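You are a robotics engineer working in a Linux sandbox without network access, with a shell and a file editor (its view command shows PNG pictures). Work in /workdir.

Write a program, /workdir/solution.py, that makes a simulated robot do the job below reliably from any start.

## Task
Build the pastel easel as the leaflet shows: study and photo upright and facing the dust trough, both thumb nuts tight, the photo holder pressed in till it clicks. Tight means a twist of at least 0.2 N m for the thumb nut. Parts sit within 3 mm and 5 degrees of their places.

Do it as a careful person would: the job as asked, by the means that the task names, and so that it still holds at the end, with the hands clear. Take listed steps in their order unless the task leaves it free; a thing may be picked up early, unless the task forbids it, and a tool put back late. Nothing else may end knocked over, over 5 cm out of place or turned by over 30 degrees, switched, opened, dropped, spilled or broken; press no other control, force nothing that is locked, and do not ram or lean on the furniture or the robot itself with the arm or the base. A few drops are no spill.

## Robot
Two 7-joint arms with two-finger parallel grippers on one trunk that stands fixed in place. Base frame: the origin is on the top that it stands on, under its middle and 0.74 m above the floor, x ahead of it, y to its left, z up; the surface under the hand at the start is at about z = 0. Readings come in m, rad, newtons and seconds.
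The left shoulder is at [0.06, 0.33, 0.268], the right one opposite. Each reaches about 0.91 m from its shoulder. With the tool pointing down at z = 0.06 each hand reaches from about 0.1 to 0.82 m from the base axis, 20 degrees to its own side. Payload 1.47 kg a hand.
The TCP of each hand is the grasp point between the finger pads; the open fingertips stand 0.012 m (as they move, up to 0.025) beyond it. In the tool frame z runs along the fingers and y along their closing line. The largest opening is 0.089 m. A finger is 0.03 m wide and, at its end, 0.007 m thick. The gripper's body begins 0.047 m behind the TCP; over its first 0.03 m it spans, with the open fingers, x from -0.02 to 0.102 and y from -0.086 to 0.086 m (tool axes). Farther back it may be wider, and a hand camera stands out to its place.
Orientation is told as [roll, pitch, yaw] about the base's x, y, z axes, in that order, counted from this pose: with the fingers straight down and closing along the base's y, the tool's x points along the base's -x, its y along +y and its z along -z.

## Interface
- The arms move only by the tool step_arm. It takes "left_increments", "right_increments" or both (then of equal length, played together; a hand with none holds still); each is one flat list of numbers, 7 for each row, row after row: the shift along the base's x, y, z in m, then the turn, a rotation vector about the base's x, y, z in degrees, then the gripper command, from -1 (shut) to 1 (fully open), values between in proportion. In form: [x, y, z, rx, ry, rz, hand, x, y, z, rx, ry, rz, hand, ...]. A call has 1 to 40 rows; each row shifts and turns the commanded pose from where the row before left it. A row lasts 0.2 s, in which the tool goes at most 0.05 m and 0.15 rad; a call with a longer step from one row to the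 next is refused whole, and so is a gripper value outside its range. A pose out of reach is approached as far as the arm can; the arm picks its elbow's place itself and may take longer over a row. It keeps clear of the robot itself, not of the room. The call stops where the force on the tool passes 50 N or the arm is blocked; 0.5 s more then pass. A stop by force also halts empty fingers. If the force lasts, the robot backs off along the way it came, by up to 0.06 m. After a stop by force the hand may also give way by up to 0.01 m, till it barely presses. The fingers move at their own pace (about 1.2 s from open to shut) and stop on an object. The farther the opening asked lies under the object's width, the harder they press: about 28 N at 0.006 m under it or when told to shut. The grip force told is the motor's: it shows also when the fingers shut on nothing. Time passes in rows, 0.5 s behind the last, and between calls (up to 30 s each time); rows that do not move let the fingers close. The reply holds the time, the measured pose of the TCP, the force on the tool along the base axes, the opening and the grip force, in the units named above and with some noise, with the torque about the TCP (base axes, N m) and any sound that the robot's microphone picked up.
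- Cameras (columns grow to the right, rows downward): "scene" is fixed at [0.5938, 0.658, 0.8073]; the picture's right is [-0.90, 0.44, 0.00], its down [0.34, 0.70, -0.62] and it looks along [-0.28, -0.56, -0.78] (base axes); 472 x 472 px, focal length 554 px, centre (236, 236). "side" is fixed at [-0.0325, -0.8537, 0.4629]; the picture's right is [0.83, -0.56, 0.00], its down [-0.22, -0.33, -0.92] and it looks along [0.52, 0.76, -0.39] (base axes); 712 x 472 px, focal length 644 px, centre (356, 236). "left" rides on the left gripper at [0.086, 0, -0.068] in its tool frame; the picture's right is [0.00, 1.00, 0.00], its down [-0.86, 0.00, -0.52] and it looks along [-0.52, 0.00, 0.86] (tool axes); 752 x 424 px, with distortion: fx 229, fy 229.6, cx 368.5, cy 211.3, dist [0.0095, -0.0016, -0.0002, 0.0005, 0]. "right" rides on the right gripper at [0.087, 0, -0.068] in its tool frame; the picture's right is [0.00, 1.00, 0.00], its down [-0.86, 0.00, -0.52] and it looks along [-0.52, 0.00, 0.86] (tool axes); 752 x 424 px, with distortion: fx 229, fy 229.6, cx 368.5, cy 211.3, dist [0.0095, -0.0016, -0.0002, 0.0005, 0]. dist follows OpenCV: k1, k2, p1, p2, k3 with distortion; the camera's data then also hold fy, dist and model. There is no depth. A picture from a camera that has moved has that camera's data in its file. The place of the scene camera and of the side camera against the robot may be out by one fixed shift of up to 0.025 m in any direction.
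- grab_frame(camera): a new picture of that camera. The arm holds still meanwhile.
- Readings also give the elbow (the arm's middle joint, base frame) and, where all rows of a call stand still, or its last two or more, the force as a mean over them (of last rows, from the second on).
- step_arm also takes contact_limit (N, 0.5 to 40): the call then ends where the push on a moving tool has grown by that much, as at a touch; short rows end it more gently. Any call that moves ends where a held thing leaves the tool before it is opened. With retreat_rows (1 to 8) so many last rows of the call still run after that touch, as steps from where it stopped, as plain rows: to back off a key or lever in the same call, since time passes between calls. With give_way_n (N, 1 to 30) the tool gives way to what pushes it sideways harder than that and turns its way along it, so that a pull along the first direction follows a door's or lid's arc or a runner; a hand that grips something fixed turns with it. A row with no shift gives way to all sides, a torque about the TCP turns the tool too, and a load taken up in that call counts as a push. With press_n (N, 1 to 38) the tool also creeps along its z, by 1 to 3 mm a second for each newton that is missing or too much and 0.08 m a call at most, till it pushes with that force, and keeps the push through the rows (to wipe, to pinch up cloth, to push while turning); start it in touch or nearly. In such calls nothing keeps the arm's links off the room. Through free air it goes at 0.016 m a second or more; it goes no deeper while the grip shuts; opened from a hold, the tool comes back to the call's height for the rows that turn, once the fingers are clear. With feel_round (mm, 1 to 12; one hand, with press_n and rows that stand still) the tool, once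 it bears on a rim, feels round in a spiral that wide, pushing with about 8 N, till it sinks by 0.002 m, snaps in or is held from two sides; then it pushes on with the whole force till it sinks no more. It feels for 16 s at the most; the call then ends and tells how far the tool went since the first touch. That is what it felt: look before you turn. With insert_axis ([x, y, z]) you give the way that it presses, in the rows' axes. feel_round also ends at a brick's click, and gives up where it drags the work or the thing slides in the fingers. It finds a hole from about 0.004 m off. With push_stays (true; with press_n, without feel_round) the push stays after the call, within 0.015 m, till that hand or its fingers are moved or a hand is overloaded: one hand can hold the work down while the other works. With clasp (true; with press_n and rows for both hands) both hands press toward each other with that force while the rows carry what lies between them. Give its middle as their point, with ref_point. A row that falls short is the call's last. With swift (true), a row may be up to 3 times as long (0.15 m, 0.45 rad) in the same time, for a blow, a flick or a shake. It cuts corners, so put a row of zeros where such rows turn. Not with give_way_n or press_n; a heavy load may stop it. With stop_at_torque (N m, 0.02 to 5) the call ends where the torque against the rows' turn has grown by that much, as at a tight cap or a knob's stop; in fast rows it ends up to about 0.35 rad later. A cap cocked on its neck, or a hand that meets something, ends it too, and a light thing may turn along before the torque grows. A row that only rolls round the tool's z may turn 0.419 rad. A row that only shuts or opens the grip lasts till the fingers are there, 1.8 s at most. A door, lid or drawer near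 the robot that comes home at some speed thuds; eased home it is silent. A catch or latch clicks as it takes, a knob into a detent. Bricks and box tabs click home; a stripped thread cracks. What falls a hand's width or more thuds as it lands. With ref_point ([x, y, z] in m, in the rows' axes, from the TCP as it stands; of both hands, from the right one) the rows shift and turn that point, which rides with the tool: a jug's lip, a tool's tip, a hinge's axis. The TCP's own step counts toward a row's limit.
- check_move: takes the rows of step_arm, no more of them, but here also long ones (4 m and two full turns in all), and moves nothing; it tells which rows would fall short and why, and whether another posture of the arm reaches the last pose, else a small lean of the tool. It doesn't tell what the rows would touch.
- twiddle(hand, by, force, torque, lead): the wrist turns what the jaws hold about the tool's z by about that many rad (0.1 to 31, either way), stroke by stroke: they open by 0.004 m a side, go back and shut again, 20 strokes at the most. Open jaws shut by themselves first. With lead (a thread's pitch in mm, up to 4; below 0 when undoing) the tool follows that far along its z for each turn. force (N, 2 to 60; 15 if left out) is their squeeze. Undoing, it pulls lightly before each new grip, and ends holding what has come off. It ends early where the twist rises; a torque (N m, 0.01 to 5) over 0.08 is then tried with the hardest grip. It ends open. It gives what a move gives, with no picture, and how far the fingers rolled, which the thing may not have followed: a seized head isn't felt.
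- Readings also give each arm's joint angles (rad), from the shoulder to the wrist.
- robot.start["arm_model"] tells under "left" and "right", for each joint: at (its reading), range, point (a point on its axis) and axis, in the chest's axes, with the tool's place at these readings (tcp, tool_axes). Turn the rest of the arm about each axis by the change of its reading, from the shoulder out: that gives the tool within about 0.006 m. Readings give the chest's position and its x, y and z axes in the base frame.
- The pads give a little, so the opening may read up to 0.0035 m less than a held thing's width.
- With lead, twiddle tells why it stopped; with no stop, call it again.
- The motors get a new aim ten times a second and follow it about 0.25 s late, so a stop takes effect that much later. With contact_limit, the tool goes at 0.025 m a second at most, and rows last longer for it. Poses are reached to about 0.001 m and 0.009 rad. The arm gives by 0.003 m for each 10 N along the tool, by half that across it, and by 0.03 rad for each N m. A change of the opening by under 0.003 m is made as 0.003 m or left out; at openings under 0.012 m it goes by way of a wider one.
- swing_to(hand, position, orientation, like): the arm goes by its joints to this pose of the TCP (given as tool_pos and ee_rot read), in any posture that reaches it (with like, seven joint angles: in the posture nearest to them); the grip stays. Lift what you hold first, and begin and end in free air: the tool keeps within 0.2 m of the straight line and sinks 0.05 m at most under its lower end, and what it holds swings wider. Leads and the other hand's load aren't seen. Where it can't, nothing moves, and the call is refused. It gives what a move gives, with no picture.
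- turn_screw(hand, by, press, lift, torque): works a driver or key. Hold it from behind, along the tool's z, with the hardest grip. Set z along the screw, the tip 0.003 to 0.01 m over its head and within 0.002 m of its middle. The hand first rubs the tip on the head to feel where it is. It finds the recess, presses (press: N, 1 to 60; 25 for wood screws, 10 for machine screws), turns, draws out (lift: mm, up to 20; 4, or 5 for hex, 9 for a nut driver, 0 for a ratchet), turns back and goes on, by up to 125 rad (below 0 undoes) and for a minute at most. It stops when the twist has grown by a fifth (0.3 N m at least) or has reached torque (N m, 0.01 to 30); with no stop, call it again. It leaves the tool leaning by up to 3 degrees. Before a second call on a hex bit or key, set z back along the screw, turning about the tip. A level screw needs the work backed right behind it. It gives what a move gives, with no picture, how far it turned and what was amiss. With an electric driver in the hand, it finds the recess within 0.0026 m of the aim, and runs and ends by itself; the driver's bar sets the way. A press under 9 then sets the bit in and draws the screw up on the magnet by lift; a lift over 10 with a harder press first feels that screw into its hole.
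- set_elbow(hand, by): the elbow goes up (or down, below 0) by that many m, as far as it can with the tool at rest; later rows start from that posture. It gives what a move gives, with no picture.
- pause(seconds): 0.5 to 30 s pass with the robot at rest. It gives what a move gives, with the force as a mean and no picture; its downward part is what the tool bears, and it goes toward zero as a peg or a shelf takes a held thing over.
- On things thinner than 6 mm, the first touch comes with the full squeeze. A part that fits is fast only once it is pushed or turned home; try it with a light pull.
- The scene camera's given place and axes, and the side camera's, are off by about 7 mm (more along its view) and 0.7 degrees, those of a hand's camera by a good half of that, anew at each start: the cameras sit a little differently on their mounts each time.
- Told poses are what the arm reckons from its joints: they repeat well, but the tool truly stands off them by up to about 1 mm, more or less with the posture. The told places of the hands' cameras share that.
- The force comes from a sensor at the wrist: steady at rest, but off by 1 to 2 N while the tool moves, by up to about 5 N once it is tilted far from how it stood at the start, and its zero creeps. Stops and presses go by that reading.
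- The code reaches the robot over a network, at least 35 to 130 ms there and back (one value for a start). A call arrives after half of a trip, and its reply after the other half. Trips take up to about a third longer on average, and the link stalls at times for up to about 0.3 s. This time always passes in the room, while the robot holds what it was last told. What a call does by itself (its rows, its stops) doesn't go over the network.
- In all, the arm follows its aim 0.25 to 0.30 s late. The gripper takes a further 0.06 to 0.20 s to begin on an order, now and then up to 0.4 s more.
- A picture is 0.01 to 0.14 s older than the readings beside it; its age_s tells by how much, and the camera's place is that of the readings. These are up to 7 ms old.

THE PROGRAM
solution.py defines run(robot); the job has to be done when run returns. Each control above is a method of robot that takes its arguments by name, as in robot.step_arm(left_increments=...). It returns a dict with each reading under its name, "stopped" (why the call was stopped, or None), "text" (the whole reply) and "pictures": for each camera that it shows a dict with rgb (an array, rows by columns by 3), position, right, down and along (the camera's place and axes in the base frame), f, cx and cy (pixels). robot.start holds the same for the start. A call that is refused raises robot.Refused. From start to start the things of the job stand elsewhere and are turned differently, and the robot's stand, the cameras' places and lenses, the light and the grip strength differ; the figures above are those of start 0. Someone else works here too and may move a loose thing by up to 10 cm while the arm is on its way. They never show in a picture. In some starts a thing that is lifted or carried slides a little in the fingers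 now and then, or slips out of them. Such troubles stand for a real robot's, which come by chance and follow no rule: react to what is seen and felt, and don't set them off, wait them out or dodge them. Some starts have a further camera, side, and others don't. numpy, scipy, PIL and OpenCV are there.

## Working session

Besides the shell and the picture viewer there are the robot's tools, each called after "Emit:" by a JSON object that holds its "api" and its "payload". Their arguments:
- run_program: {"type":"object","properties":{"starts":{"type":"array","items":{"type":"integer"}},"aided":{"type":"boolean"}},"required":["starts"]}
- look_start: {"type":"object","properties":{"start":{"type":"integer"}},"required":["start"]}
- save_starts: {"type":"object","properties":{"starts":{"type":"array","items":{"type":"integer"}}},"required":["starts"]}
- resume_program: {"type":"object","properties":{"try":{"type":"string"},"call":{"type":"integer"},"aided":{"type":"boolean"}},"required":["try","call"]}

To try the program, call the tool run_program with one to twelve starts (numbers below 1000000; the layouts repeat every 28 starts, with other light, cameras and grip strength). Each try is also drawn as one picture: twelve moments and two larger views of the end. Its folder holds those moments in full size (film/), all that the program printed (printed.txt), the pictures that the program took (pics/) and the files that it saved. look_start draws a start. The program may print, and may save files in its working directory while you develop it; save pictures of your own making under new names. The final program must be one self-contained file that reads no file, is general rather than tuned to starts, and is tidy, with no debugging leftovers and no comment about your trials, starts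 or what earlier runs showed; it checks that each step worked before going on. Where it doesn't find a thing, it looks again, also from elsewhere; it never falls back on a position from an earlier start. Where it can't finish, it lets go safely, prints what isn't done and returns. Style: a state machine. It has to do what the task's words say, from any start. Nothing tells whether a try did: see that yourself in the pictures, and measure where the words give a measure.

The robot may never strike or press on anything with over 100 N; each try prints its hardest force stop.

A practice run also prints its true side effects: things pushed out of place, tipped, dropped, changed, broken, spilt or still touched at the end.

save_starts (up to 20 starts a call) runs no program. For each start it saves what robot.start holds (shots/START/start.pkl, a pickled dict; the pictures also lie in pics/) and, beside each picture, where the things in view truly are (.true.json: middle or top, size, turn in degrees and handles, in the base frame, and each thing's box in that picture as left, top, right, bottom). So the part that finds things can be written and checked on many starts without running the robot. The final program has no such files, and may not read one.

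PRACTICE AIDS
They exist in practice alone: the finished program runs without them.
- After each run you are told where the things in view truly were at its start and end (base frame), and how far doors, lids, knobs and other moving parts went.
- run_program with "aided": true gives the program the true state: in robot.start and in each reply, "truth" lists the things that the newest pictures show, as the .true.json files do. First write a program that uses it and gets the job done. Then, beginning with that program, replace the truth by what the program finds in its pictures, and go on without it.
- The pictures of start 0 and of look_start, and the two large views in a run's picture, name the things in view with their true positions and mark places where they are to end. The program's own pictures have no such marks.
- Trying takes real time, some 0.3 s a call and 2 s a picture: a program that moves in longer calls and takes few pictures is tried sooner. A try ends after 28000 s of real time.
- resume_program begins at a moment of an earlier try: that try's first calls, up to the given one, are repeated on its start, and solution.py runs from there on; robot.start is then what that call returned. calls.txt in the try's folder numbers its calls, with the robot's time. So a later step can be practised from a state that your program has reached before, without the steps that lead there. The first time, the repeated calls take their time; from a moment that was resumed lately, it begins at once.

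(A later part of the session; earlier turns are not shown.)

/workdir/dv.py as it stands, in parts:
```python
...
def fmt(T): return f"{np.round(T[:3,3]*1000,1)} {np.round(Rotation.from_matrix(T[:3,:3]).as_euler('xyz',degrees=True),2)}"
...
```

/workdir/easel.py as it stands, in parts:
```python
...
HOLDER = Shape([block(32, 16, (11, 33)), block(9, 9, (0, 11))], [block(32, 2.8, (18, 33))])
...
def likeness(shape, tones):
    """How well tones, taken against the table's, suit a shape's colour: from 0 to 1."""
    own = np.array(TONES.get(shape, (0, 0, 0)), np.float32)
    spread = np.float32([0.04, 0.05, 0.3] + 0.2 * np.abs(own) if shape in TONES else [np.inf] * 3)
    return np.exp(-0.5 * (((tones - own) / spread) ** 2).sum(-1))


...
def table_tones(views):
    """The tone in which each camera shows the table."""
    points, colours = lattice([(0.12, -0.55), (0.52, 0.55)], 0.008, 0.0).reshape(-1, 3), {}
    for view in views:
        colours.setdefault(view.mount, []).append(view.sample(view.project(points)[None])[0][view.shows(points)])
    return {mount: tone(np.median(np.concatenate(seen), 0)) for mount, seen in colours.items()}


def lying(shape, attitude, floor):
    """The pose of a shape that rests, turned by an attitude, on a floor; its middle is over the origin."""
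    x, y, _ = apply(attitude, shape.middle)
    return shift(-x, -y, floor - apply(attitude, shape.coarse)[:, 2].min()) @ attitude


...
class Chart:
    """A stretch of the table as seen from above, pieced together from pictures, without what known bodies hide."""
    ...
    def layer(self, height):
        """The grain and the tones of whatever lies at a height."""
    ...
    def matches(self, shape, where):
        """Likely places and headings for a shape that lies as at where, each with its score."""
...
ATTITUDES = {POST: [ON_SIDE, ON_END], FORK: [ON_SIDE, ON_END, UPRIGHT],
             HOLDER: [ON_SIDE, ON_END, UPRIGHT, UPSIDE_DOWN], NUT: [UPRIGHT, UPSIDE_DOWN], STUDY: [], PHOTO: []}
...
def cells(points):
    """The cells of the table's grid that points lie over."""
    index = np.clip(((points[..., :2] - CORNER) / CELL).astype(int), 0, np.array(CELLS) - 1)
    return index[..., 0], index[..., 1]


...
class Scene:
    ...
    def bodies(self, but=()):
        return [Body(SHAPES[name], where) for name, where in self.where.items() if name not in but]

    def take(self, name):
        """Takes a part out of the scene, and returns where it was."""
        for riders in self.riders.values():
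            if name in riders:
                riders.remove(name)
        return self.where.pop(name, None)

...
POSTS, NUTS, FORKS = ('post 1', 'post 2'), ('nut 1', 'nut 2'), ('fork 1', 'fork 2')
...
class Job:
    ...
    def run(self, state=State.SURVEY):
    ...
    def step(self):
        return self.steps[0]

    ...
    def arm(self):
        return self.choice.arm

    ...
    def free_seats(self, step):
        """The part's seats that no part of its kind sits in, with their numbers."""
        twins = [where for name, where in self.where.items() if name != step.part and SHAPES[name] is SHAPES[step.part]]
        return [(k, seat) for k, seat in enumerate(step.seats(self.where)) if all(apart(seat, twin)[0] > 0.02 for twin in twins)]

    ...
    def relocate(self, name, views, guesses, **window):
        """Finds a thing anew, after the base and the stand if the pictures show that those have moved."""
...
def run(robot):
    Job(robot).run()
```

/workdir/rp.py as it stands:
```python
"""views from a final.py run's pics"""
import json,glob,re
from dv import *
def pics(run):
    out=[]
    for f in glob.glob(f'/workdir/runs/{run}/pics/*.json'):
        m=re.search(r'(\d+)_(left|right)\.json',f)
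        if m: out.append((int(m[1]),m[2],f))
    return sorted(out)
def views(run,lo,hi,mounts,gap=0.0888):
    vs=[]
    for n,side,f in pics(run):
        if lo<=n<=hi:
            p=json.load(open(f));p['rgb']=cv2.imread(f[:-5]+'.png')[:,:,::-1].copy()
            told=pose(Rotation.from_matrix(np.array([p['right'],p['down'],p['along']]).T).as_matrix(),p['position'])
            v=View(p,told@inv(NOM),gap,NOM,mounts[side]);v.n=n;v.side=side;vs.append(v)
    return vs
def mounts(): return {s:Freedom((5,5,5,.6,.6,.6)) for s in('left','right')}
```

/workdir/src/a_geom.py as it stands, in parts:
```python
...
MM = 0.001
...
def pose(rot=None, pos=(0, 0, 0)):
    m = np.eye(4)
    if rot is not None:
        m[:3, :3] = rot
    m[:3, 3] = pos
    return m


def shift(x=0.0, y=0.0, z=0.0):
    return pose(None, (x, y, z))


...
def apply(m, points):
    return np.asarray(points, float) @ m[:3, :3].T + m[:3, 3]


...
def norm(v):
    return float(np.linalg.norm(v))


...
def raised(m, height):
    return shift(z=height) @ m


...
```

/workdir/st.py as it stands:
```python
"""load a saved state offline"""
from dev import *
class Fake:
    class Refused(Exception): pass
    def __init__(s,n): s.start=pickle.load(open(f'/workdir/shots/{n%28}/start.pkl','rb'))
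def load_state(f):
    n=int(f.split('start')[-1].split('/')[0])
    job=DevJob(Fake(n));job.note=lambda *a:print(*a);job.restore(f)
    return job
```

View /workdir/tmp/z147.png

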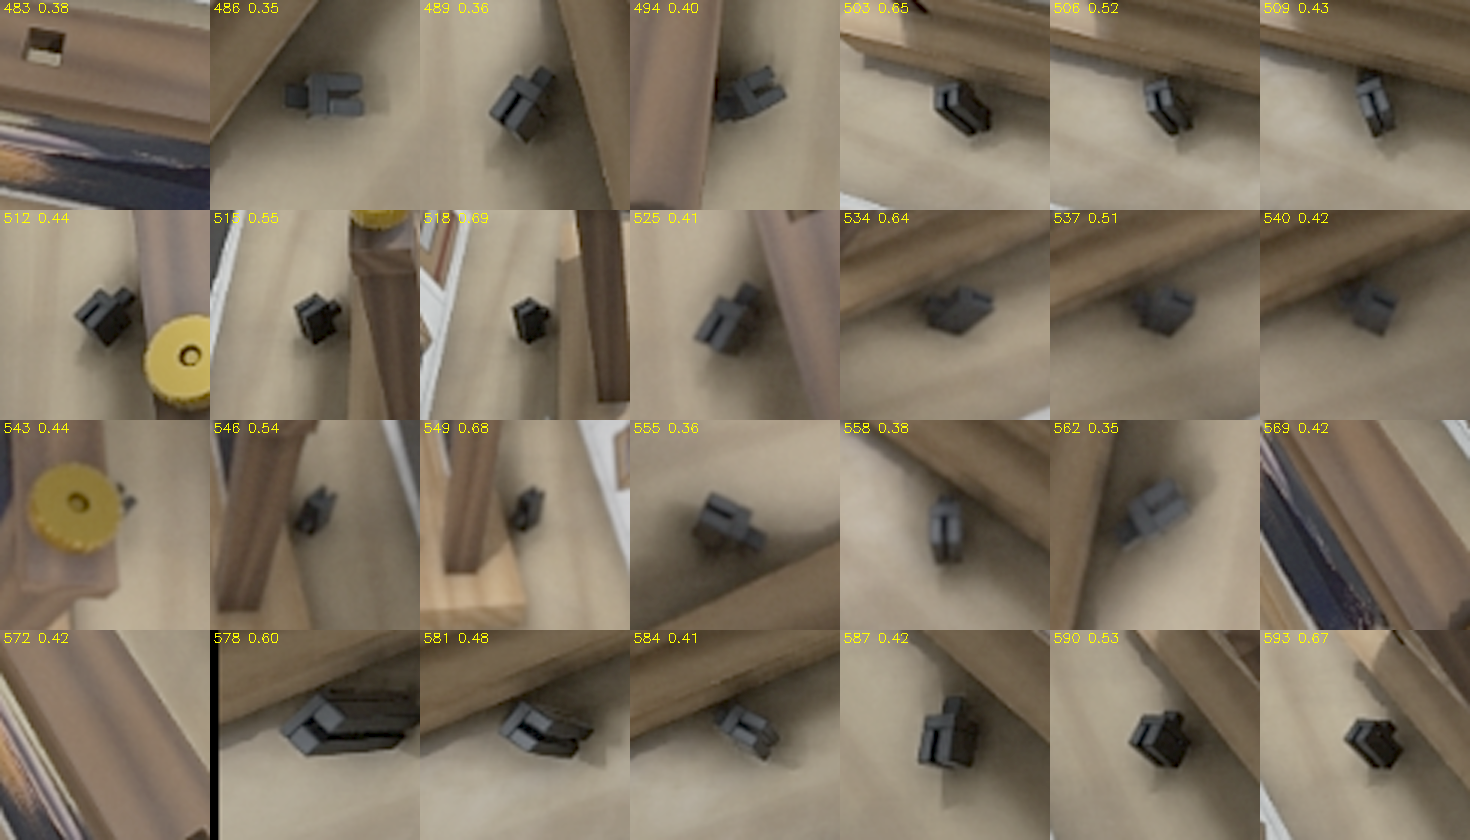

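View /workdir/tmp/z164.png

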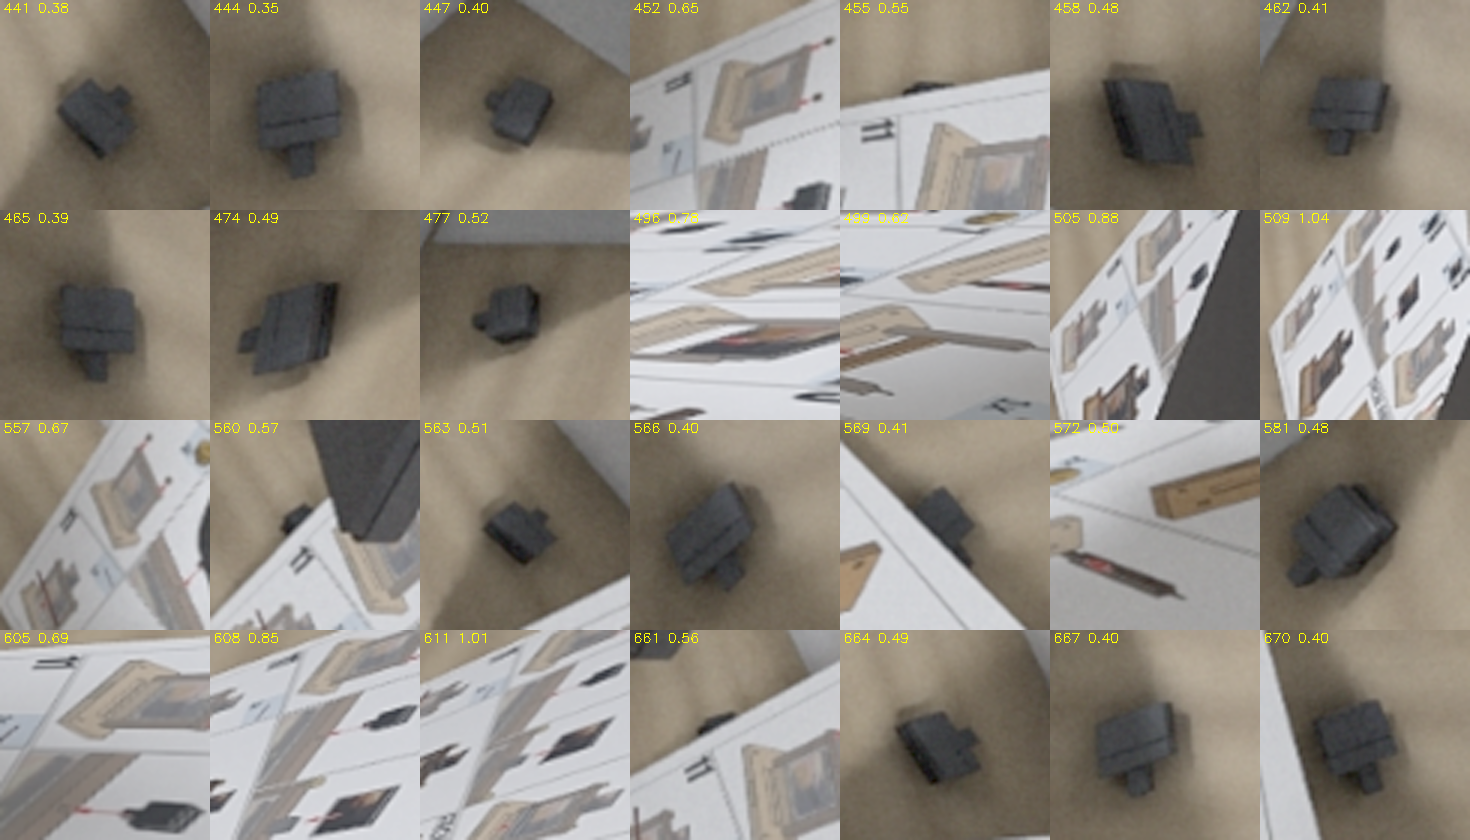

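```bash
cd /workdir && cat t_surv.py; cat dry.py | head -90; python - <<'E'
from rp import *
for run in('033_start147','033_start164'):
    print([(n,s[0]) for n,s,f in pics(run)][:30])
E
sed -n 340,520p runs/033_start164/calls.txt | awk '{printf "%s:%s:%s ",$1,$2,substr($4,1,2)}'
```

```text
"""replay the survey of stored runs with the present code; t_surv.py RUN start..."""
from dev import *
from dv import loadfit,load
from st import Fake
import glob,re
def stored(d):
    head=open(d+'/log.txt').read().split('== PLAN')[0]
    fs=sorted(glob.glob(d+'/fits/*.pkl'));sv=None;cal=[]
    last=max([int(x) for x in re.findall(r'fit (\d+)',head)])
    for f in fs:
        if int(f[-7:-4])>last: break
        tag,bs,where,views=loadfit(f)
        if tag==['survey']: sv=views;cal=[]
        elif tag==['base'] and len(views)<=3: cal.append(views)
    return sv,cal
def e(w,W,n):
    if n not in W: return '?'
    m=apply(w,SHAPES[n].middle)-apply(W[n],SHAPES[n].middle);a=wrap(heading(w)-heading(W[n]))
    if n not in('base','stand','holder'): a=wrap(2*a)/2
    return f"{norm(m[:2])/MM:.0f},{m[2]/MM:.0f},{a/DEG:.0f}°t{math.acos(min(1,w[2,2]))/DEG:.0f}"
class J(Job):
    def note(s,*a): pass
    def show(s,*a): pass
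    def found(s,name,bodies,views): s.out[name]=bodies[name]
    def sweep(s):
        s.scene.tables.update(table_tones(s.sv));return s.sv
    def look_round(s,arm,p,h): return s.cal[arm.side]
def replay(run,s):
    d=f'runs/{run}_start{s}';job=J(Fake(s));job.out={};sv,cal=stored(d)
    cut=next(k for k in range(1,len(sv)) if sv[k].tool[1,3]<0.01)
    for k,v in enumerate(sv): v.mount=job.rig.arms[k>=cut].mount
    job.sv=sv;job.cal=dict(right=cal[0],left=cal[-1])
    for a in job.rig.arms:
        for v in job.cal[a.side]: v.mount=a.mount
    try: job.survey()
    except Setback as x: print('SETBACK',x)
    return job
if __name__=='__main__':
  for s in map(int,sys.argv[2:]):
    t=time.time();job=replay(sys.argv[1],s);T=truth_all(s);W=fill(truth_where(T))
    print(s,' | '.join(f"{n} {b.support:.2f}{'' if b.seen else ' NOTSEEN'} {e(b.pose,W,n)}" for n,b in job.out.items()),f'{time.time()-t:.0f}s',flush=True)
    pickle.dump((job.where,job.scene.clutter,job.scene.bare),open(f'tmp/surv{s}.pkl','wb'))
"""kinematic dry run: dry.py START[:x,y,yaw of holder] ...  (uses tmp/survN.pkl when there)"""
from dev import *
from st import Fake
import types
class B:
    seen=True;gone=False
    def __init__(s,p=None,shape=None): s.pose=p;s.shape=shape
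def put(arm,q,p):
    r=arm.rig.reading;r[arm.side+'_joint angles']=q;r[arm.side+'_tool_pos']=p[:3,3].copy()
    r[arm.side+'_ee_rot']=Rotation.from_matrix((p@DOWN)[:3,:3]).as_euler('xyz')
def fine(a,way):
    out=[]
    for b in way:
        d,t=apart(a,b);n=1+int(max(d/0.03,t/0.15));out+=[between(a,b,(k+1)/n) for k in range(n)];a=b
    return out
def move(arm,*way,**k):
    if way:
        q=arm.chain.follow(arm.joints,fine(arm.aim,way))
        if not q: return 'unreachable'
        arm.rig.job.rows+=len(arm.rows(way,k.get('pace',0.045),1))+3
        put(arm,q[-1],way[-1]);arm.aim=way[-1]
    c=arm.rig.job.choice
    arm.rig.reading[arm.side+'_finger_gap']=max((arm.grip+1)/2*FULL_GAP,c.grip.width if c and arm.grip==-1 else 0)
def raise_elbow(arm):
    q=arm.joints
    if abs(q[4])<0.3: return
    for _ in range(60):
        tool,pts,ax=arm.chain.forward(q);J=np.vstack([np.cross(ax,tool[:3,3]-pts).T,ax.T]);n=np.linalg.svd(J)[2][-1]*0.04
        h=[arm.chain.forward(q+s*n)[1][3,2] for s in(-1,0,1)]
        if np.argmax(h)==1: break
        r=arm.chain.follow(q+n*(np.argmax(h)-1),[arm.aim])
        if not r: break
        q=r[0]
    put(arm,q,arm.aim)
def swing(arm,goal):
    q=np.array(EASY_POSTURE);q=arm.chain.follow(q,fine(arm.chain.forward(q)[0],[goal]))[-1];put(arm,q,goal);arm.aim=goal;arm.rig.job.out.append('swing')
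Arm.swing=swing
Body.seen=True;easel.gone=lambda *b:False;easel.fit=lambda *a,**k:None
Arm.move=move;Arm.raise_elbow=raise_elbow;Arm.look=lambda a:None
Arm.can_follow=lambda a,way:bool(a.chain.follow(a.joints,fine(a.aim,way)))
class Dry(Job):
    rows=0
    def note(s,*a):
        if a[0]=='plan': s.out+=[f"{a[1].replace(' ','')}{'' if s.step.depth else '>'}:{a[2]:.1f}{a[3][0]}{a[4]}"]*bool(a[2]>2 or a[1]=='holder' or os.environ.get('ALL'))
        elif a[0] in('SETBACK','UNWIND','BANNED'): s.out.append('['+(s.step.part if s.steps else '')+' '+' '.join(map(str,a[:1] if a[0]=='UNWIND' else a)).replace('SETBACK ','').replace('there is ','')+']')
    def enter(s,st): pass
    def miss(s,t): pass
    def locate(s,*a,**k): return True
    def refine(s,bodies,*a,**k): return {n:B() for n in bodies}
    def has_slid(s,v): return False
    def ways_slid(s,v): return np.zeros((1,3)),s.arm.load.taken[None],np.zeros(1)
    def press(s):
        top=s.where["holder"]@shift(z=HOLDER.hi[2]);a=s.send_either([raised(top@at(0,0,0,yaw)@DOWN,fingertip(0)+0.025) for yaw in(90,270)]);a.go(raised(a.aim,-0.025));a.go(raised(a.aim,0.025));return State.CHECK
    def held(s,v): return B(s.arm.load.where)
    def lower(s,line,h,pace,limit):
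        s.active.go(raised(line,max(h,0)));s.rig.clicked=True;return max(h,0)
    def search(s): return State.PLAN
    def tighten(s):
        s.rig.call=lambda *a,**k:dict(text='fingers rolled: 38.0',stopped='the twist at the wrist rose to the torque asked for')
        a=s.arm;r=Job.tighten(s);s.out.append(f"T{a.side[0]}{s.arm.side[0]}{s.arm.chain.polar(s.seat)[1]:.2f}/{s.rig.other(s.arm).chain.polar(s.seat)[1]:.2f}");return r
    def check(s):
        frame=s.where['base']@at(0,15,320)
        s.send_either([s.aloft(frame@at(0,0,0,yaw)@DOWN) for yaw in(90,50,130)])
        s.steps.pop(0);s.begin_step();return State.PLAN if s.steps else State.FINISH
    def report(s): s.out.append('DONE' if not s.steps else 'FAILED '+s.step.part)
def make(n):
    job=Dry(Fake(n));job.rig.job=job;job.out=[];job.surveyed=True;job.rig.reading=dict(job.rig.reading);t=truth_all(n)
    if os.path.exists(f'tmp/surv{n}.pkl'):
        w,job.scene.clutter,job.scene.bare=pickle.load(open(f'tmp/surv{n}.pkl','rb'));job.where.update(w)
        W=truth_where(t)
        if 'holder' in W: job.where['holder']=W['holder']
    else:
        job.where.update(fill(truth_where(t)));job.scene.clutter=truth_clutter(t)
        job.scene.bare[35:95,45:155]=True
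    job.park(job.rig.right);job.park(job.rig.left)
    return job
def skip_to(job,part):
    while job.step.part!=part:
        s=job.steps.pop(0);seat=job.free_seats(s)[0][1];job.scene.take(s.part);job.where[s.part]=raised(seat,-7*MM*(s.part in NUTS));job.built.append(s.part)
if __name__=='__main__':
    for a in sys.argv[1:]:
        t0=time.time();job=make(int(a))
        if os.environ.get('ONLY'): skip_to(job,os.environ['ONLY']);job.steps[:]=job.steps[:1];job.out.append(str(job.where[job.step.part][:2,3].round(2)))
        job.run(State.PLAN)
        print(a,' '.join(job.out)[:300],job.out[-1],f'rows {job.rows} {time.time()-t0:.0f}s',flush=True)
[(0, 'l'), (0, 'r'), (8, 'l'), (12, 'l'), (15, 'l'), (19, 'l'), (22, 'l'), (26, 'l'), (29, 'l'), (33, 'l'), (36, 'l'), (44, 'r'), (47, 'r'), (51, 'r'), (54, 'r'), (58, 'r'), (61, 'r'), (65, 'r'), (68, 'r'), (72, 'r'), (76, 'r'), (79, 'r'), (83, 'r'), (91, 'l'), (94, 'l'), (98, 'l'), (102, 'l'), (106, 'l'), (117, 'l'), (123, 'l')]
[(0, 'l'), (0, 'r'), (9, 'l'), (12, 'l'), (16, 'l'), (19, 'l'), (23, 'l'), (26, 'l'), (30, 'l'), (33, 'l'), (37, 'l'), (43, 'r'), (46, 'r'), (50, 'r'), (53, 'r'), (57, 'r'), (60, 'r'), (64, 'r'), (67, 'r'), (71, 'r'), (75, 'r'), (78, 'r'), (82, 'r'), (89, 'l'), (92, 'l'), (96, 'l'), (101, 'l'), (105, 'l'), (116, 'l'), (119, 'l')]
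340:722.5:st 341:723.5:st 342:724.9:st 343:725.7:st 344:725.9:ch 345:727.7:st 346:727.8:gr 347:729.9:st 348:794.1:tw 349:856.9:tw 350:891.9:tw 351:892.9:st 352:893.0:ch 353:897.5:st 354:897.5:gr 355:899.0:se 356:899.2:ch 357:906.2:st 358:914.5:ch 359:919.1:st 360:919.2:gr 361:919.3:ch 362:923.1:st 363:923.1:gr 364:923.9:ch 365:925.5:st 366:926.3:st 367:931.6:st 368:933.0:st 369:935.0:st 370:935.1:ch 371:939.5:st 372:943.7:st 373:944.9:st 374:946.1:st 375:947.7:se 376:948.1:ch 377:952.7:st 378:952.8:gr 379:952.9:ch 380:957.3:st 381:957.4:gr 382:958.1:ch 383:959.7:st 384:960.5:st 385:963.4:st 386:964.8:st 387:966.8:st 388:966.9:ch 389:970.2:st 390:971.8:st 391:974.0:st 392:974.1:ch 393:978.4:st 394:978.4:gr 395:978.6:ch 396:983.0:st 397:983.0:gr 398:983.2:ch 399:987.6:st 400:987.6:gr 401:990.4:st 402:991.2:st 403:991.3:ch 404:997.7:st 405:997.8:gr 406:997.9:ch 407:1000.7:st 408:1000.8:gr 409:1000.9:ch 410:1003.7:st 411:1003.8:gr 412:1003.9:ch 413:1007.7:st 414:1007.8:gr 415:1007.9:ch 416:1010.7:st 417:1010.8:gr 418:1010.9:ch 419:1013.7:st 420:1013.8:gr 421:1013.9:ch 422:1017.0:st 423:1017.0:gr 424:1017.1:ch 425:1020.0:st 426:1020.0:gr 427:1020.1:ch 428:1023.0:st 429:1023.0:gr 430:1023.2:ch 431:1026.8:st 432:1026.9:ch 433:1034.5:st 434:1035.9:st 435:1037.1:st 436:1037.2:gr 437:1037.3:ch 438:1040.1:st 439:1040.2:gr 440:1040.3:ch 441:1043.1:st 442:1043.2:gr 443:1043.3:ch 444:1047.1:st 445:1047.2:gr 446:1047.3:ch 447:1050.1:st 448:1050.2:gr 449:1050.3:ch 450:1053.1:st 451:1053.2:gr 452:1053.3:ch 453:1056.3:st 454:1056.4:gr 455:1056.5:ch 456:1059.3:st 457:1059.4:gr 458:1059.5:ch 459:1062.3:st 460:1062.4:gr 461:1072.8:st 462:1075.0:st 463:1076.6:se 464:1076.7:ch 465:1080.5:st 466:1081.9:sw 467:1082.0:ch 468:1083.7:st 469:1083.8:ch 470:1085.4:st 471:1085.6:ch 472:1087.2:st 473:1087.4:ch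 474:1089.0:st 475:1089.2:ch 476:1090.8:st 477:1090.9:ch 478:1092.5:st 479:1092.7:ch 480:1094.3:st 481:1094.5:ch 482:1096.0:st 483:1096.2:ch 484:1097.8:st 485:1098.0:ch 486:1099.6:st 487:1099.8:ch 488:1101.3:st 489:1101.5:ch 490:1103.1:st 491:1103.3:ch 492:1104.9:st 493:1105.0:ch 494:1106.6:st 495:1106.8:ch 496:1108.4:st 497:1108.6:ch 498:1110.2:st 499:1110.3:ch 500:1112.0:st 501:1112.8:st 502:1113.6:st 503:1113.7:ch 504:1118.7:st 505:1118.8:ch 506:1126.4:st 507:1126.5:gr 508:1126.6:ch 509:1129.4:st 510:1129.5:gr 511:1129.6:ch 512:1132.5:st 513:1132.5:gr 514:1132.6:ch 515:1136.4:st 516:1136.5:gr 517:1136.6:ch 518:1139.4:st 519:1139.5:gr 520:1139.6:ch 
```

```bash
cd /workdir && cat >> rp.py <<'E'
from dev import truth_where,truth_all,fill
from st import Fake
class J(Job):
    def note(s,*a): pass
    def show(s,*a): pass
    def found(s,name,bodies,views): s.out[name]=bodies[name]
    def sweep(s):
        s.scene.tables.update(table_tones(s.sv));return s.sv
    def look_round(s,arm,p,h): return s.cal[arm.side]
def survey(run):
    s=int(run.split('start')[1]);job=J(Fake(s%28));job.out={};job.m={a.side:a.mount for a in job.rig.arms}
    ns=[n for n,_,_ in pics(run) if n>0]
    vs=views(run,1,ns[23],job.m);job.sv=vs[:18];job.cal=dict(right=vs[18:21],left=vs[21:24])
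    assert [v.side[0] for v in vs]==list('l'*9+'r'*12+'l'*3)
    job.survey();return job
def skip_to(job,part):
    while job.step.part!=part:
        s=job.steps.pop(0);seat=job.free_seats(s)[0][1];job.scene.take(s.part);job.where[s.part]=raised(seat,-7*MM*(s.part in NUTS));job.built.append(s.part)
E
cat > t_h.py <<'E'
from rp import *
import sys,time
for run,pt,sets in(('033_start147',(0.462,-0.008,0.016),[(483,489),(494,549),(555,562),(569,624)]),('033_start164',(0.619,0.368,0.008),[(441,447),(452,509),(557,611)])):
    job=survey(run);skip_to(job,'holder');job.origin=job.where['holder'];sc=job.scene
    print(run,'clutter',sc.clutter[cells(np.array(pt))],'origin',fmt(job.origin))
    cl=sc.clutter.copy()
    for lo,hi in sets:
        vs=views(run,lo,hi,job.m);t=time.time()
        win=dict(corners=np.array(pt[:2])+[[-0.2],[0.2]],pitch=2*MM) if len(vs)<5 else {}
        job.where.pop('holder',None)
        ok=job.relocate('holder',vs,[job.origin],**win);b=job.out['holder']
        print(lo,hi,len(vs),ok,round(b.support,2),b.tally[:,1].sum(),fmt(b.pose@shift(*HOLDER.middle)),f'{time.time()-t:.1f}s')
E
python t_h.py
```

```text
033_start147 clutter 0.0 origin [488.   76.3   8. ] [90.   -0.    6.83]
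483 489 3 True 0.53 92.0 [469.2 169.5  16.5] [ -0.    -0.   170.23] 1.6s
494 549 18 False 0.47 264.0 [427.3 241.5  43.2] [-12.34  -1.08  91.32] 8.7s
555 562 3 True 0.74 232.0 [461.3  -5.9  16. ] [120.72  90.   166.96] 1.5s
569 624 18 False 0.46 318.0 [429.1 243.2  35.9] [-10.87  -1.96  90.82] 8.2s
033_start164 clutter 0.29000000000000004 origin [199.1 436.7   8. ] [ 90.     0.   -34.96]
441 447 3 True 0.79 257.0 [618.7 367.3   8. ] [ 90.    -0.   -74.17] 1.4s
452 509 18 False 0.41 416.0 [362.7 334.   44.1] [111.23  83.26  18.88] 8.3s
557 611 18 False 0.38 367.0 [362.  316.2  40.9] [-101.28   81.38   -1.14] 8.2s
```

```bash
cd /workdir && cat > t_h2.py <<'E'
from rp import *
import sys,time
for run,pt,sets in(('033_start147',(0.462,-0.008,0.016),[(483,489),(494,549),(555,562),(569,624)]),('033_start164',(0.619,0.368,0.008),[(441,447),(452,509),(557,611)])):
    job=survey(run);skip_to(job,'holder');job.origin=job.where['holder'];sc=job.scene
    job.where.pop('holder',None)
    for lo,hi in sets:
        vs=views(run,lo,hi,job.m);t=time.time()
        win=dict(corners=job.origin[:2,3]+[[-0.2],[0.2]],pitch=2*MM) if len(vs)<5 and '147' in run else dict(corners=np.array(pt[:2])+[[-0.2],[0.2]],pitch=2*MM) if len(vs)<5 else {}
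        ch=Chart(vs,sc.bodies(),sc.tables,**win)
        print(run,lo,hi)
        for k,att in enumerate(ATTITUDES[HOLDER]):
            for fl in(0,28):
                ms=sorted(ch.matches(HOLDER,lying(HOLDER,att,fl*MM)),key=lambda m:-m[0]);out=[]
                for s,p in ms:
                    c=apply(p,HOLDER.middle)
                    if all(norm(c-o)>0.015 for _,o in out): out.append((s,c))
                print('   ',k,fl,' '.join(f"{s:.3f}({c[0]/MM:.0f},{c[1]/MM:.0f}){'**' if norm((c-pt)[:2])<0.012 else ''}" for s,c in out[:5]))
        if len(vs)>5:
            L=ch.layer(0.016);im=np.dstack([likeness(HOLDER,L[...,2:])]*3)*255
            t=L[...,2:];im2=np.clip(128+np.dstack([t[...,1]*300,t[...,2]*100,t[...,0]*300]),0,255)
            cv2.imwrite(f'tmp/l{run[-3:]}_{lo}.png',up(np.vstack([im,im2]).astype(np.uint8),2))
E
python t_h2.py
```

```text
033_start147 483 489
    0 0 0.102(695,161) 0.071(473,189) 0.065(677,163) 0.052(447,169) 0.049(435,183)
    0 28 0.199(435,185) 0.174(679,-23) 0.157(469,185) 0.129(443,167) 0.126(449,203)
    1 0 0.320(467,171) 0.246(433,171) 0.236(451,173) 0.206(381,169) 0.175(677,153)
    1 28 0.296(431,219) 0.285(463,151) 0.252(433,199) 0.224(433,175) 0.180(365,153)
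    2 0 0.408(469,171) 0.299(449,173) 0.197(677,151) 0.185(425,173) 0.112(463,-9)**
    2 28 0.359(433,217) 0.345(465,153) 0.312(433,185) 0.222(443,201) 0.210(445,155)
    3 0 0.249(385,175) 0.224(471,175) 0.161(679,155) 0.130(413,175) 0.122(689,-27)
    3 28 0.208(673,-29) 0.192(423,181) 0.190(467,159) 0.189(445,183) 0.167(665,141)
033_start147 494 549
    0 0 0.114(634,569) 0.088(199,571) 0.084(236,571) 0.067(634,554) 0.061(594,-586)
    0 28 0.158(344,334) 0.128(424,201) 0.126(339,376) 0.104(329,339) 0.098(341,351)
    1 0 0.122(574,-579) 0.118(451,-361) 0.111(644,-579) 0.108(214,574) 0.108(436,-356)
    1 28 0.244(436,216) 0.193(429,241) 0.181(411,201) 0.167(644,-601) 0.136(644,-574)
    2 0 0.144(219,571) 0.138(576,-579) 0.136(466,616) 0.129(446,-359) 0.122(646,-576)
    2 28 0.319(436,214) 0.250(429,239) 0.248(414,211) 0.192(646,-601) 0.145(646,-574)
    3 0 0.113(634,559) 0.084(209,571) 0.082(234,564) 0.074(651,-639) 0.073(474,569)
    3 28 0.152(339,339) 0.121(336,384) 0.114(421,201) 0.068(431,221) 0.057(571,-571)
033_start147 555 562
    0 0 0.085(577,37) 0.058(677,-111) 0.057(459,-5)** 0.051(651,155) 0.042(651,23)
    0 28 0.130(443,195) 0.118(421,193) 0.093(451,227) 0.074(575,47) 0.070(445,213)
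    1 0 0.211(461,-7)** 0.144(379,173) 0.124(455,177) 0.120(653,143) 0.110(359,171)
    1 28 0.248(427,233) 0.211(429,211) 0.196(425,249) 0.184(429,191) 0.132(397,167)
    2 0 0.168(379,173) 0.159(465,177) 0.152(463,-7)** 0.132(653,141) 0.109(395,177)
    2 28 0.323(429,231) 0.286(431,199) 0.164(459,173) 0.146(385,167) 0.116(639,127)
    3 0 0.117(461,-5)** 0.091(655,143) 0.089(573,33) 0.083(681,-109) 0.076(387,175)
    3 28 0.123(481,261) 0.120(427,251) 0.120(433,191) 0.116(643,133) 0.103(567,37)
033_start147 569 624
    0 0 0.107(644,-629) 0.095(579,-586) 0.094(634,566) 0.080(594,-591) 0.079(621,-621)
    0 28 0.139(341,346) 0.120(339,376) 0.118(644,-616) 0.116(424,206) 0.100(581,-576)
    1 0 0.206(644,-639) 0.180(571,-581) 0.132(639,69) 0.131(591,-599) 0.129(644,-616)
    1 28 0.282(431,214) 0.228(414,216) 0.214(429,239) 0.199(644,-624) 0.169(576,-571)
    2 0 0.235(646,-634) 0.230(571,-579) 0.177(651,559) 0.169(591,-596) 0.152(609,-611)
    2 28 0.372(431,216) 0.274(429,241) 0.228(646,-621) 0.211(576,-571) 0.165(411,216)
    3 0 0.105(641,-629) 0.105(646,-646) 0.100(566,-581) 0.086(634,556) 0.075(584,-586)
    3 28 0.136(639,-614) 0.134(646,-631) 0.124(339,384) 0.119(336,339) 0.112(434,206)
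033_start164 441 447
    0 0 0.156(616,367)** 0.044(704,323) 0.039(662,275) 0.029(552,299) 0.017(522,317)
    0 28 0.042(686,323) 0.039(604,367) 0.031(642,275) 0.020(650,291) 0.015(670,409)
    1 0 0.076(684,325) 0.057(684,349) 0.055(606,369) 0.037(648,245) 0.031(644,285)
    1 28 0.070(666,325) 0.062(424,339) 0.045(668,345) 0.038(630,289) 0.034(644,259)
    2 0 0.101(686,325) 0.074(684,345) 0.047(648,247) 0.036(600,373) 0.035(652,285)
    2 28 0.095(666,325) 0.080(426,333) 0.041(634,261) 0.038(664,347) 0.035(636,287)
    3 0 0.133(608,365)** 0.056(658,283) 0.038(692,323) 0.018(558,297) 0.015(670,189)
    3 28 0.043(608,367)** 0.038(686,315) 0.037(640,285) 0.026(420,319) 0.022(672,325)
033_start164 452 509
    0 0 0.140(619,369)** 0.063(641,-501) 0.047(639,-486) 0.037(324,-129) 0.029(614,661)
    0 28 0.102(276,429) 0.083(266,461) 0.069(636,-499) 0.063(271,476) 0.055(366,316)
    1 0 0.176(644,-496) 0.129(629,-494) 0.106(419,-216) 0.095(404,-221) 0.079(311,-216)
    1 28 0.256(361,334) 0.189(364,309) 0.157(359,359) 0.111(626,-494) 0.094(644,-494)
    2 0 0.177(639,-496) 0.117(419,-219) 0.095(309,-174) 0.086(311,-199) 0.076(306,-159)
    2 28 0.304(361,329) 0.195(361,356) 0.147(359,304) 0.133(636,-496) 0.121(54,19)
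    3 0 0.122(611,364)** 0.112(314,-284) 0.111(639,-494) 0.060(321,-129) 0.043(306,-226)
    3 28 0.129(636,-494) 0.090(361,324) 0.087(361,351) 0.076(269,469) 0.070(44,9)
033_start164 557 611
    0 0 0.103(619,369)** 0.072(616,661) 0.055(574,-494) 0.043(619,694) 0.043(596,-496)
    0 28 0.108(279,429) 0.085(269,461) 0.067(614,646) 0.059(271,476) 0.058(334,454)
    1 0 0.115(641,-564) 0.093(419,-216) 0.085(319,-229) 0.083(304,-231) 0.069(626,704)
    1 28 0.229(361,326) 0.211(361,349) 0.167(364,306) 0.118(639,-554) 0.086(49,-19)
    2 0 0.116(639,-559) 0.099(646,-524) 0.093(406,-219) 0.082(629,649) 0.075(414,-196)
    2 28 0.288(364,326) 0.257(361,346) 0.126(636,-554) 0.102(646,-519) 0.101(51,-19)
    3 0 0.100(424,-274) 0.085(609,366)** 0.065(639,-564) 0.056(614,651) 0.048(649,-524)
    3 28 0.093(44,9) 0.088(281,426) 0.080(361,351) 0.075(636,-554) 0.066(611,634)
```

```bash
cd /workdir && python - <<'E'
import cv2,numpy as np
ims=[cv2.imread(f'tmp/{n}.png') for n in('l147_494','l164_452')]
print(ims[0].shape)
cv2.imwrite('tmp/a.png',cv2.resize(np.hstack(ims),None,fx=0.68,fy=0.68,interpolation=cv2.INTER_AREA))
E
```

```text
(992, 1152, 3)
```

View /workdir/tmp/a.png

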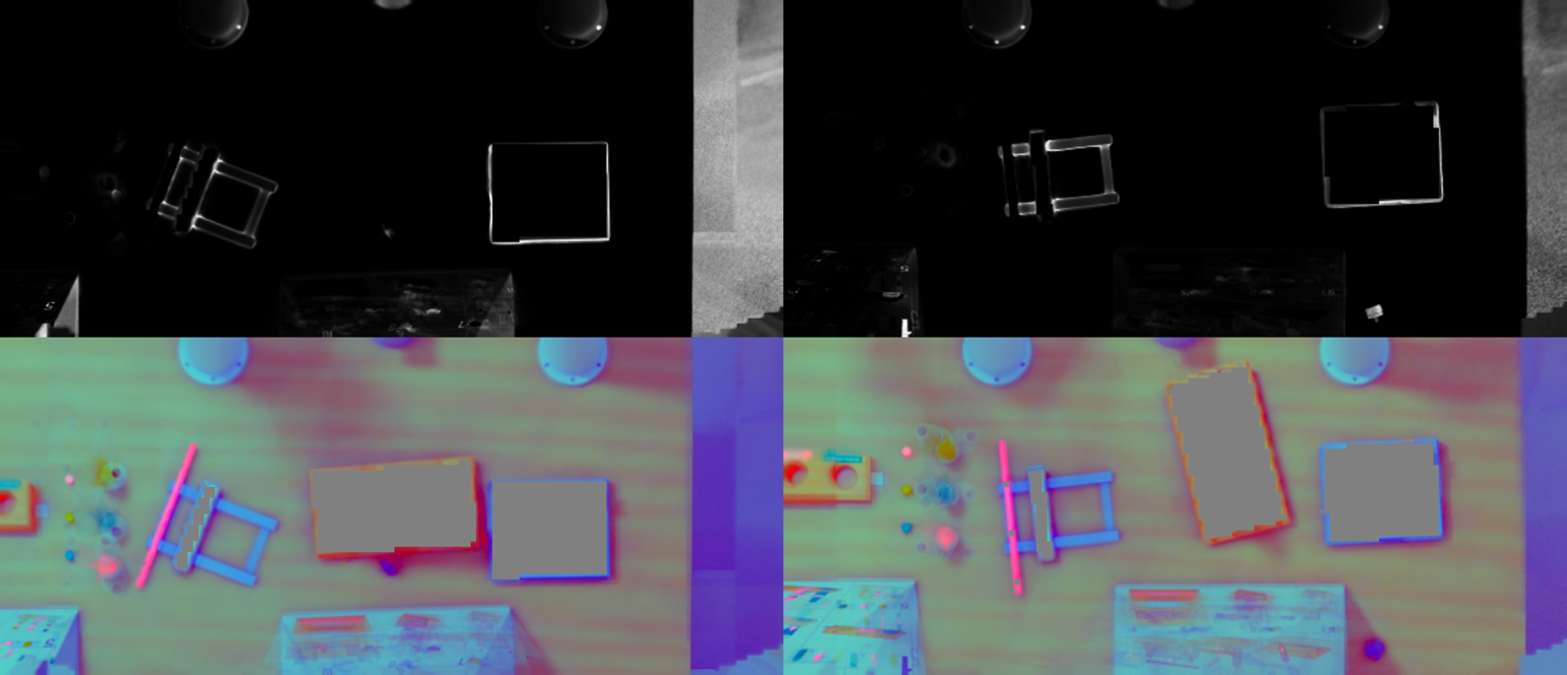

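```bash
cd /workdir && for d in runs/02[79]_start* runs/032_start*; do awk -v d=$d '/== INSERT holder/{p=1;printf "%s: ",d} /== (RELEASE|RECOVER)/{if(p)print "";p=0} p&&/(touch|free|aim)/{ if($2=="aim") printf " |%s,%s",$3,$4; else {s=$0; sub(/^[^ ]* +/,"",s); split(s,a,"]"); printf " %s] F%s]",a[1],a[3]}} /CLICKED/{print "      ",$0}' $d/log.txt; done | cut -c1-330
```

```text
runs/027_start30:  |0.0,0.0 free [-1.2  0.3  5.8] F [-1.6  0.5 10. ]
       [1051] CLICKED True
runs/027_start31:  |0.0,0.0 free [ 0.2 -0.   4.9] F [-2.7 -0.7  8.1]
       [982] CLICKED True
runs/027_start33:  |0.0,0.0 free [-0.8  0.4  6.1] F [0.8 4.2 9.9]
       [933] CLICKED True
runs/027_start35:  |0.0,0.0 free [ 0.5 -1.3  6.6] F [-1.9  3.1  8.3]
       [984] CLICKED True
runs/027_start36:  |0.0,0.0 free [-0.2 -0.   6.1] F [-2.4  2.6 10.5]
       [910] CLICKED True
runs/027_start38:  |0.0,0.0 free [-0.5 -0.7  5. ] F [0.  0.8 5. ]
       [988] CLICKED True
runs/027_start46:  |0.0,0.0 free [-0.4 -0.   5.8] F [-0.2  3.6  9.3]
       [940] CLICKED True
runs/027_start48:  |0.0,0.0 free [-0.3 -0.5  6.8] F [-1.   0.7  7.7]
       [990] CLICKED True
runs/027_start51:  |0.0,0.0 free [ 0.2 -0.3  5.5] F [-0.6 -0.1  8.9]
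       [980] CLICKED True
runs/027_start54:  |0.0,0.0 free [ 0.1 -0.1  6. ] F [-3.7  1.1 11.8]
       [978] CLICKED True
runs/027_start57:  |0.0,0.0 free [ 0.5 -0.6  7. ] F [-1.   0.3  8.6]
       [972] CLICKED True
runs/029_start70:  |0.0,0.0 free [-0.6 -0.6  5.9] F [-1.2  2.1  7.4]
       [944] CLICKED True
runs/029_start71:  |0.0,0.0 free [ 0.2 -0.4  7.3] F [-1.7  2.8 11.2]
       [950] CLICKED True
runs/029_start72:  |0.0,0.0 free [0.3 0.7 6.2] F [-1.8  1.9 12.2]
       [1009] CLICKED True
runs/029_start73:  |0.0,0.0 free [-0.7 -0.1  5.6] F [ 2.5  0.6 10.8]
       [921] CLICKED True
runs/029_start75:  |0.0,0.0 touch [-0.1  0.  12.4] F [ 0.2 -0.1  0.5] |-1.3,0.0 free [-0.5 -1.6  6.8] F [ 0.5 -1.7 11. ]
       [1007] CLICKED True
runs/029_start77:  |0.0,0.0 touch [-1.2 -0.8 11.1] F [0.2 0.3 0.6] |-2.8,0.0 touch [-0.5  2.1  9.9] F [ 1.  -0.1 -0.3] |-1.4,2.4 free [1.2 1.6 8. ] F [-3.8  2.8 11. ]
       [1229] CLICKED False
runs/029_start77:  |0.0,0.0 free [-0.1 -0.5  5.6] F [-2.3 -3.1  8.1]
       [1536] CLICKED True
runs/029_start78:  |0.0,0.0 free [ 0.2 -0.   6. ] F [-0.2  0.2  9.4]
       [1029] CLICKED True
runs/029_start81:  |0.0,0.0 free [ 0.8 -0.   5.8] F [-2.7  0.9 11.6]
       [964] CLICKED True
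runs/029_start83:  |0.0,0.0 free [ 0.2 -1.   7.8] F [-4.2  0.8  8. ]
       [934] CLICKED True
runs/029_start84:  |0.0,0.0 free [ 0.3 -0.5  5.4] F [0.9 1.5 7. ]
       [983] CLICKED True
runs/029_start87:  |0.0,0.0 free [0.3 0.1 5.7] F [-3.  -1.  10.2]
       [945] CLICKED True
```

```bash
cd /workdir && cat t_f2.py; cat ed.py; grep -l "== SEARCH" runs/0[23]*/log.txt | while read f; do echo $f $(grep -A400 "== SEARCH" $f | grep "  found" | awk '{printf "%s%s:%s(%s) ", $3, ($4=="fit"?"":$4), ($4=="fit"?$5:$6), ($4=="fit"?$7:$8)}' | cut -c1-200); done | grep -v "runs/02[0-5]"
```

```text
from dv import *
import sys,time,pickle,glob,re
from dev import *
for a in sys.argv[1:]:
    r,s,n=a.split(':');d=f'runs/{r}_start{s}';f=f'{d}/fits/{int(n):03d}.pkl'
    tag,bs,where,views=loadfit(f);name=tag[0];truth=pickle.load(open(f,'rb'))[4]
    class R: arms=[]
    sc=Scene(R);sc.where.update(where);sc.take(name);sc.tables=table_tones(views)
    c=np.mean([v.tool[:2,3] for v in views],0);win=dict(corners=c+[[-0.2],[0.2]],pitch=2*MM) if len(views)<6 else {}
    t0=time.time();b=sc.find(name,views,[sc.where['stand']@IN_STAND.get(name,np.eye(4))],**win)[name];m=apply(b.pose,b.shape.middle)
    e=min([norm(m-t['centre']) for t in truth if TN.get(t['name'])==name.split()[0]],default=9)
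    print(a,name,len(views),'sup',round(b.support,2),b.seen,'err',round(e*1000,1),np.round(m/MM),f'{time.time()-t0:.0f}s',flush=True)
def sub(f,a,b):
    f='/workdir/'+f;s=open(f).read(); assert s.count(a)==1,(f,a,s.count(a)); open(f,'w').write(s.replace(a,b))
def between(f,a,b,new):
    """replace from marker a up to (not including) marker b (None = end)"""
    f='/workdir/'+f;s=open(f).read(); assert s.count(a)==1,(f,a,s.count(a))
    i=s.index(a);j=len(s) if b is None else s.index(b,i+1)
    open(f,'w').write(s[:i]+new+s[j:])
runs/027_start52/log.txt post2:19(0.72) post2:20(0.74) post2:21(0.72) post2:22(0.74) post2:23(0.75) post2:24(0.75) post2:25(0.75) post2:26(0.74)
runs/028_start60/log.txt post1:13(0.34) post1:15(0.39) post1:17(0.40) post1:19(0.39) post1:21(0.41) post1:23(0.38) post1:25(0.41) post1:27(0.41) post1:29(0.43)
runs/028_start61/log.txt post1:13(0.70) post1:14(0.71) post1:16(0.83)
runs/028_start62/log.txt post1:13(0.35) post1:15(0.41) post1:17(0.35) post1:19(0.37) post1:21(0.38) post1:23(0.35) post1:25(0.40) post1:27(0.38) post1:29(0.35)
runs/028_start63/log.txt post1:13(0.79) post1:14(0.84)
runs/028_start64/log.txt post1:13(0.51) post1:14(0.33) post1:16(0.47) post1:18(0.47) post1:20(0.43) post1:22(0.43) post1:24(0.35) post1:26(0.41) post1:28(0.40) post1:30(0.36)
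runs/028_start65/log.txt fork1:13(0.86) fork1:14(0.84) fork1:15(0.85) fork1:16(0.86) fork1:17(0.84) fork1:18(0.82) fork1:19(0.83) fork1:20(0.81)
runs/028_start66/log.txt fork1:15(0.17) fork1:17(0.72) fork1:18(0.79) fork1:20(0.81)
runs/028_start67/log.txt fork1:14(0.70) fork1:15(0.76)
runs/028_start68/log.txt fork1:15(0.81) fork1:16(0.85) fork1:18(0.80)
runs/028_start69/log.txt trough:13(0.73) trough:15(0.76) trough:17(0.76) trough:19(0.77) trough:21(0.76) trough:23(0.77) trough:25(0.77) trough:27(0.79)
runs/029_start75/log.txt nut1:44(0.93) nut1:45(0.79) holder:60(0.69)
runs/029_start77/log.txt ledge:25(0.78) holder:61(0.75) holder:63(0.81) base:67(0.74) base:70(0.68) base:73(0.70) base:76(0.76) base:79(0.77) holder:88(0.46) holder:90(0.77) holder:91(0.69) holder:92(0.69) holder:93(0.69) hol
runs/029_start87/log.txt trough:75(0.62)
runs/029_start89/log.txt nut2:81(0.93) nut2:82(0.93) nut2:83(0.95) nut2:84(0.95) nut2:85(0.94) nut2:86(0.91) nut2:87(0.93) nut2:88(0.92)
runs/032_start120/log.txt post1:13(0.84) post1:14(0.81)
runs/032_start121/log.txt post1:13(0.76) post1:14(0.81)
runs/032_start122/log.txt fork1:13(0.74) fork1:14(0.77) fork1:16(0.55) fork1:18(0.75) fork1:19(0.81) fork1:21(0.80)
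runs/032_start123/log.txt post2:19(0.82) post2:20(0.84)
runs/032_start124/log.txt post2:19(0.73) post2:20(0.81)
runs/032_start125/log.txt post2:19(0.80) post2:20(0.78)
runs/032_start126/log.txt post1:13(0.23) post1:15(0.46) post1:17(0.44) post1:19(0.42) post1:21(0.45) post1:23(0.40) post1:25(0.45) post1:27(0.43) post1:29(0.47) post1:31(0.42) post1:33(0.41) post1:35(0.46)
runs/032_start127/log.txt post2:19(0.82) post2:20(0.84)
runs/032_start128/log.txt fork1:13(0.34) fork1:15(0.44) fork1:17(0.34) fork1:19(0.46) fork1:20(0.44) fork1:22(0.00) fork1:24(0.49) fork1:25(0.42) fork1:27(0.41) fork1:29(0.39) fork1:31(0.48) fork1:32(0.44) fork1:34(0.38) fork1
```

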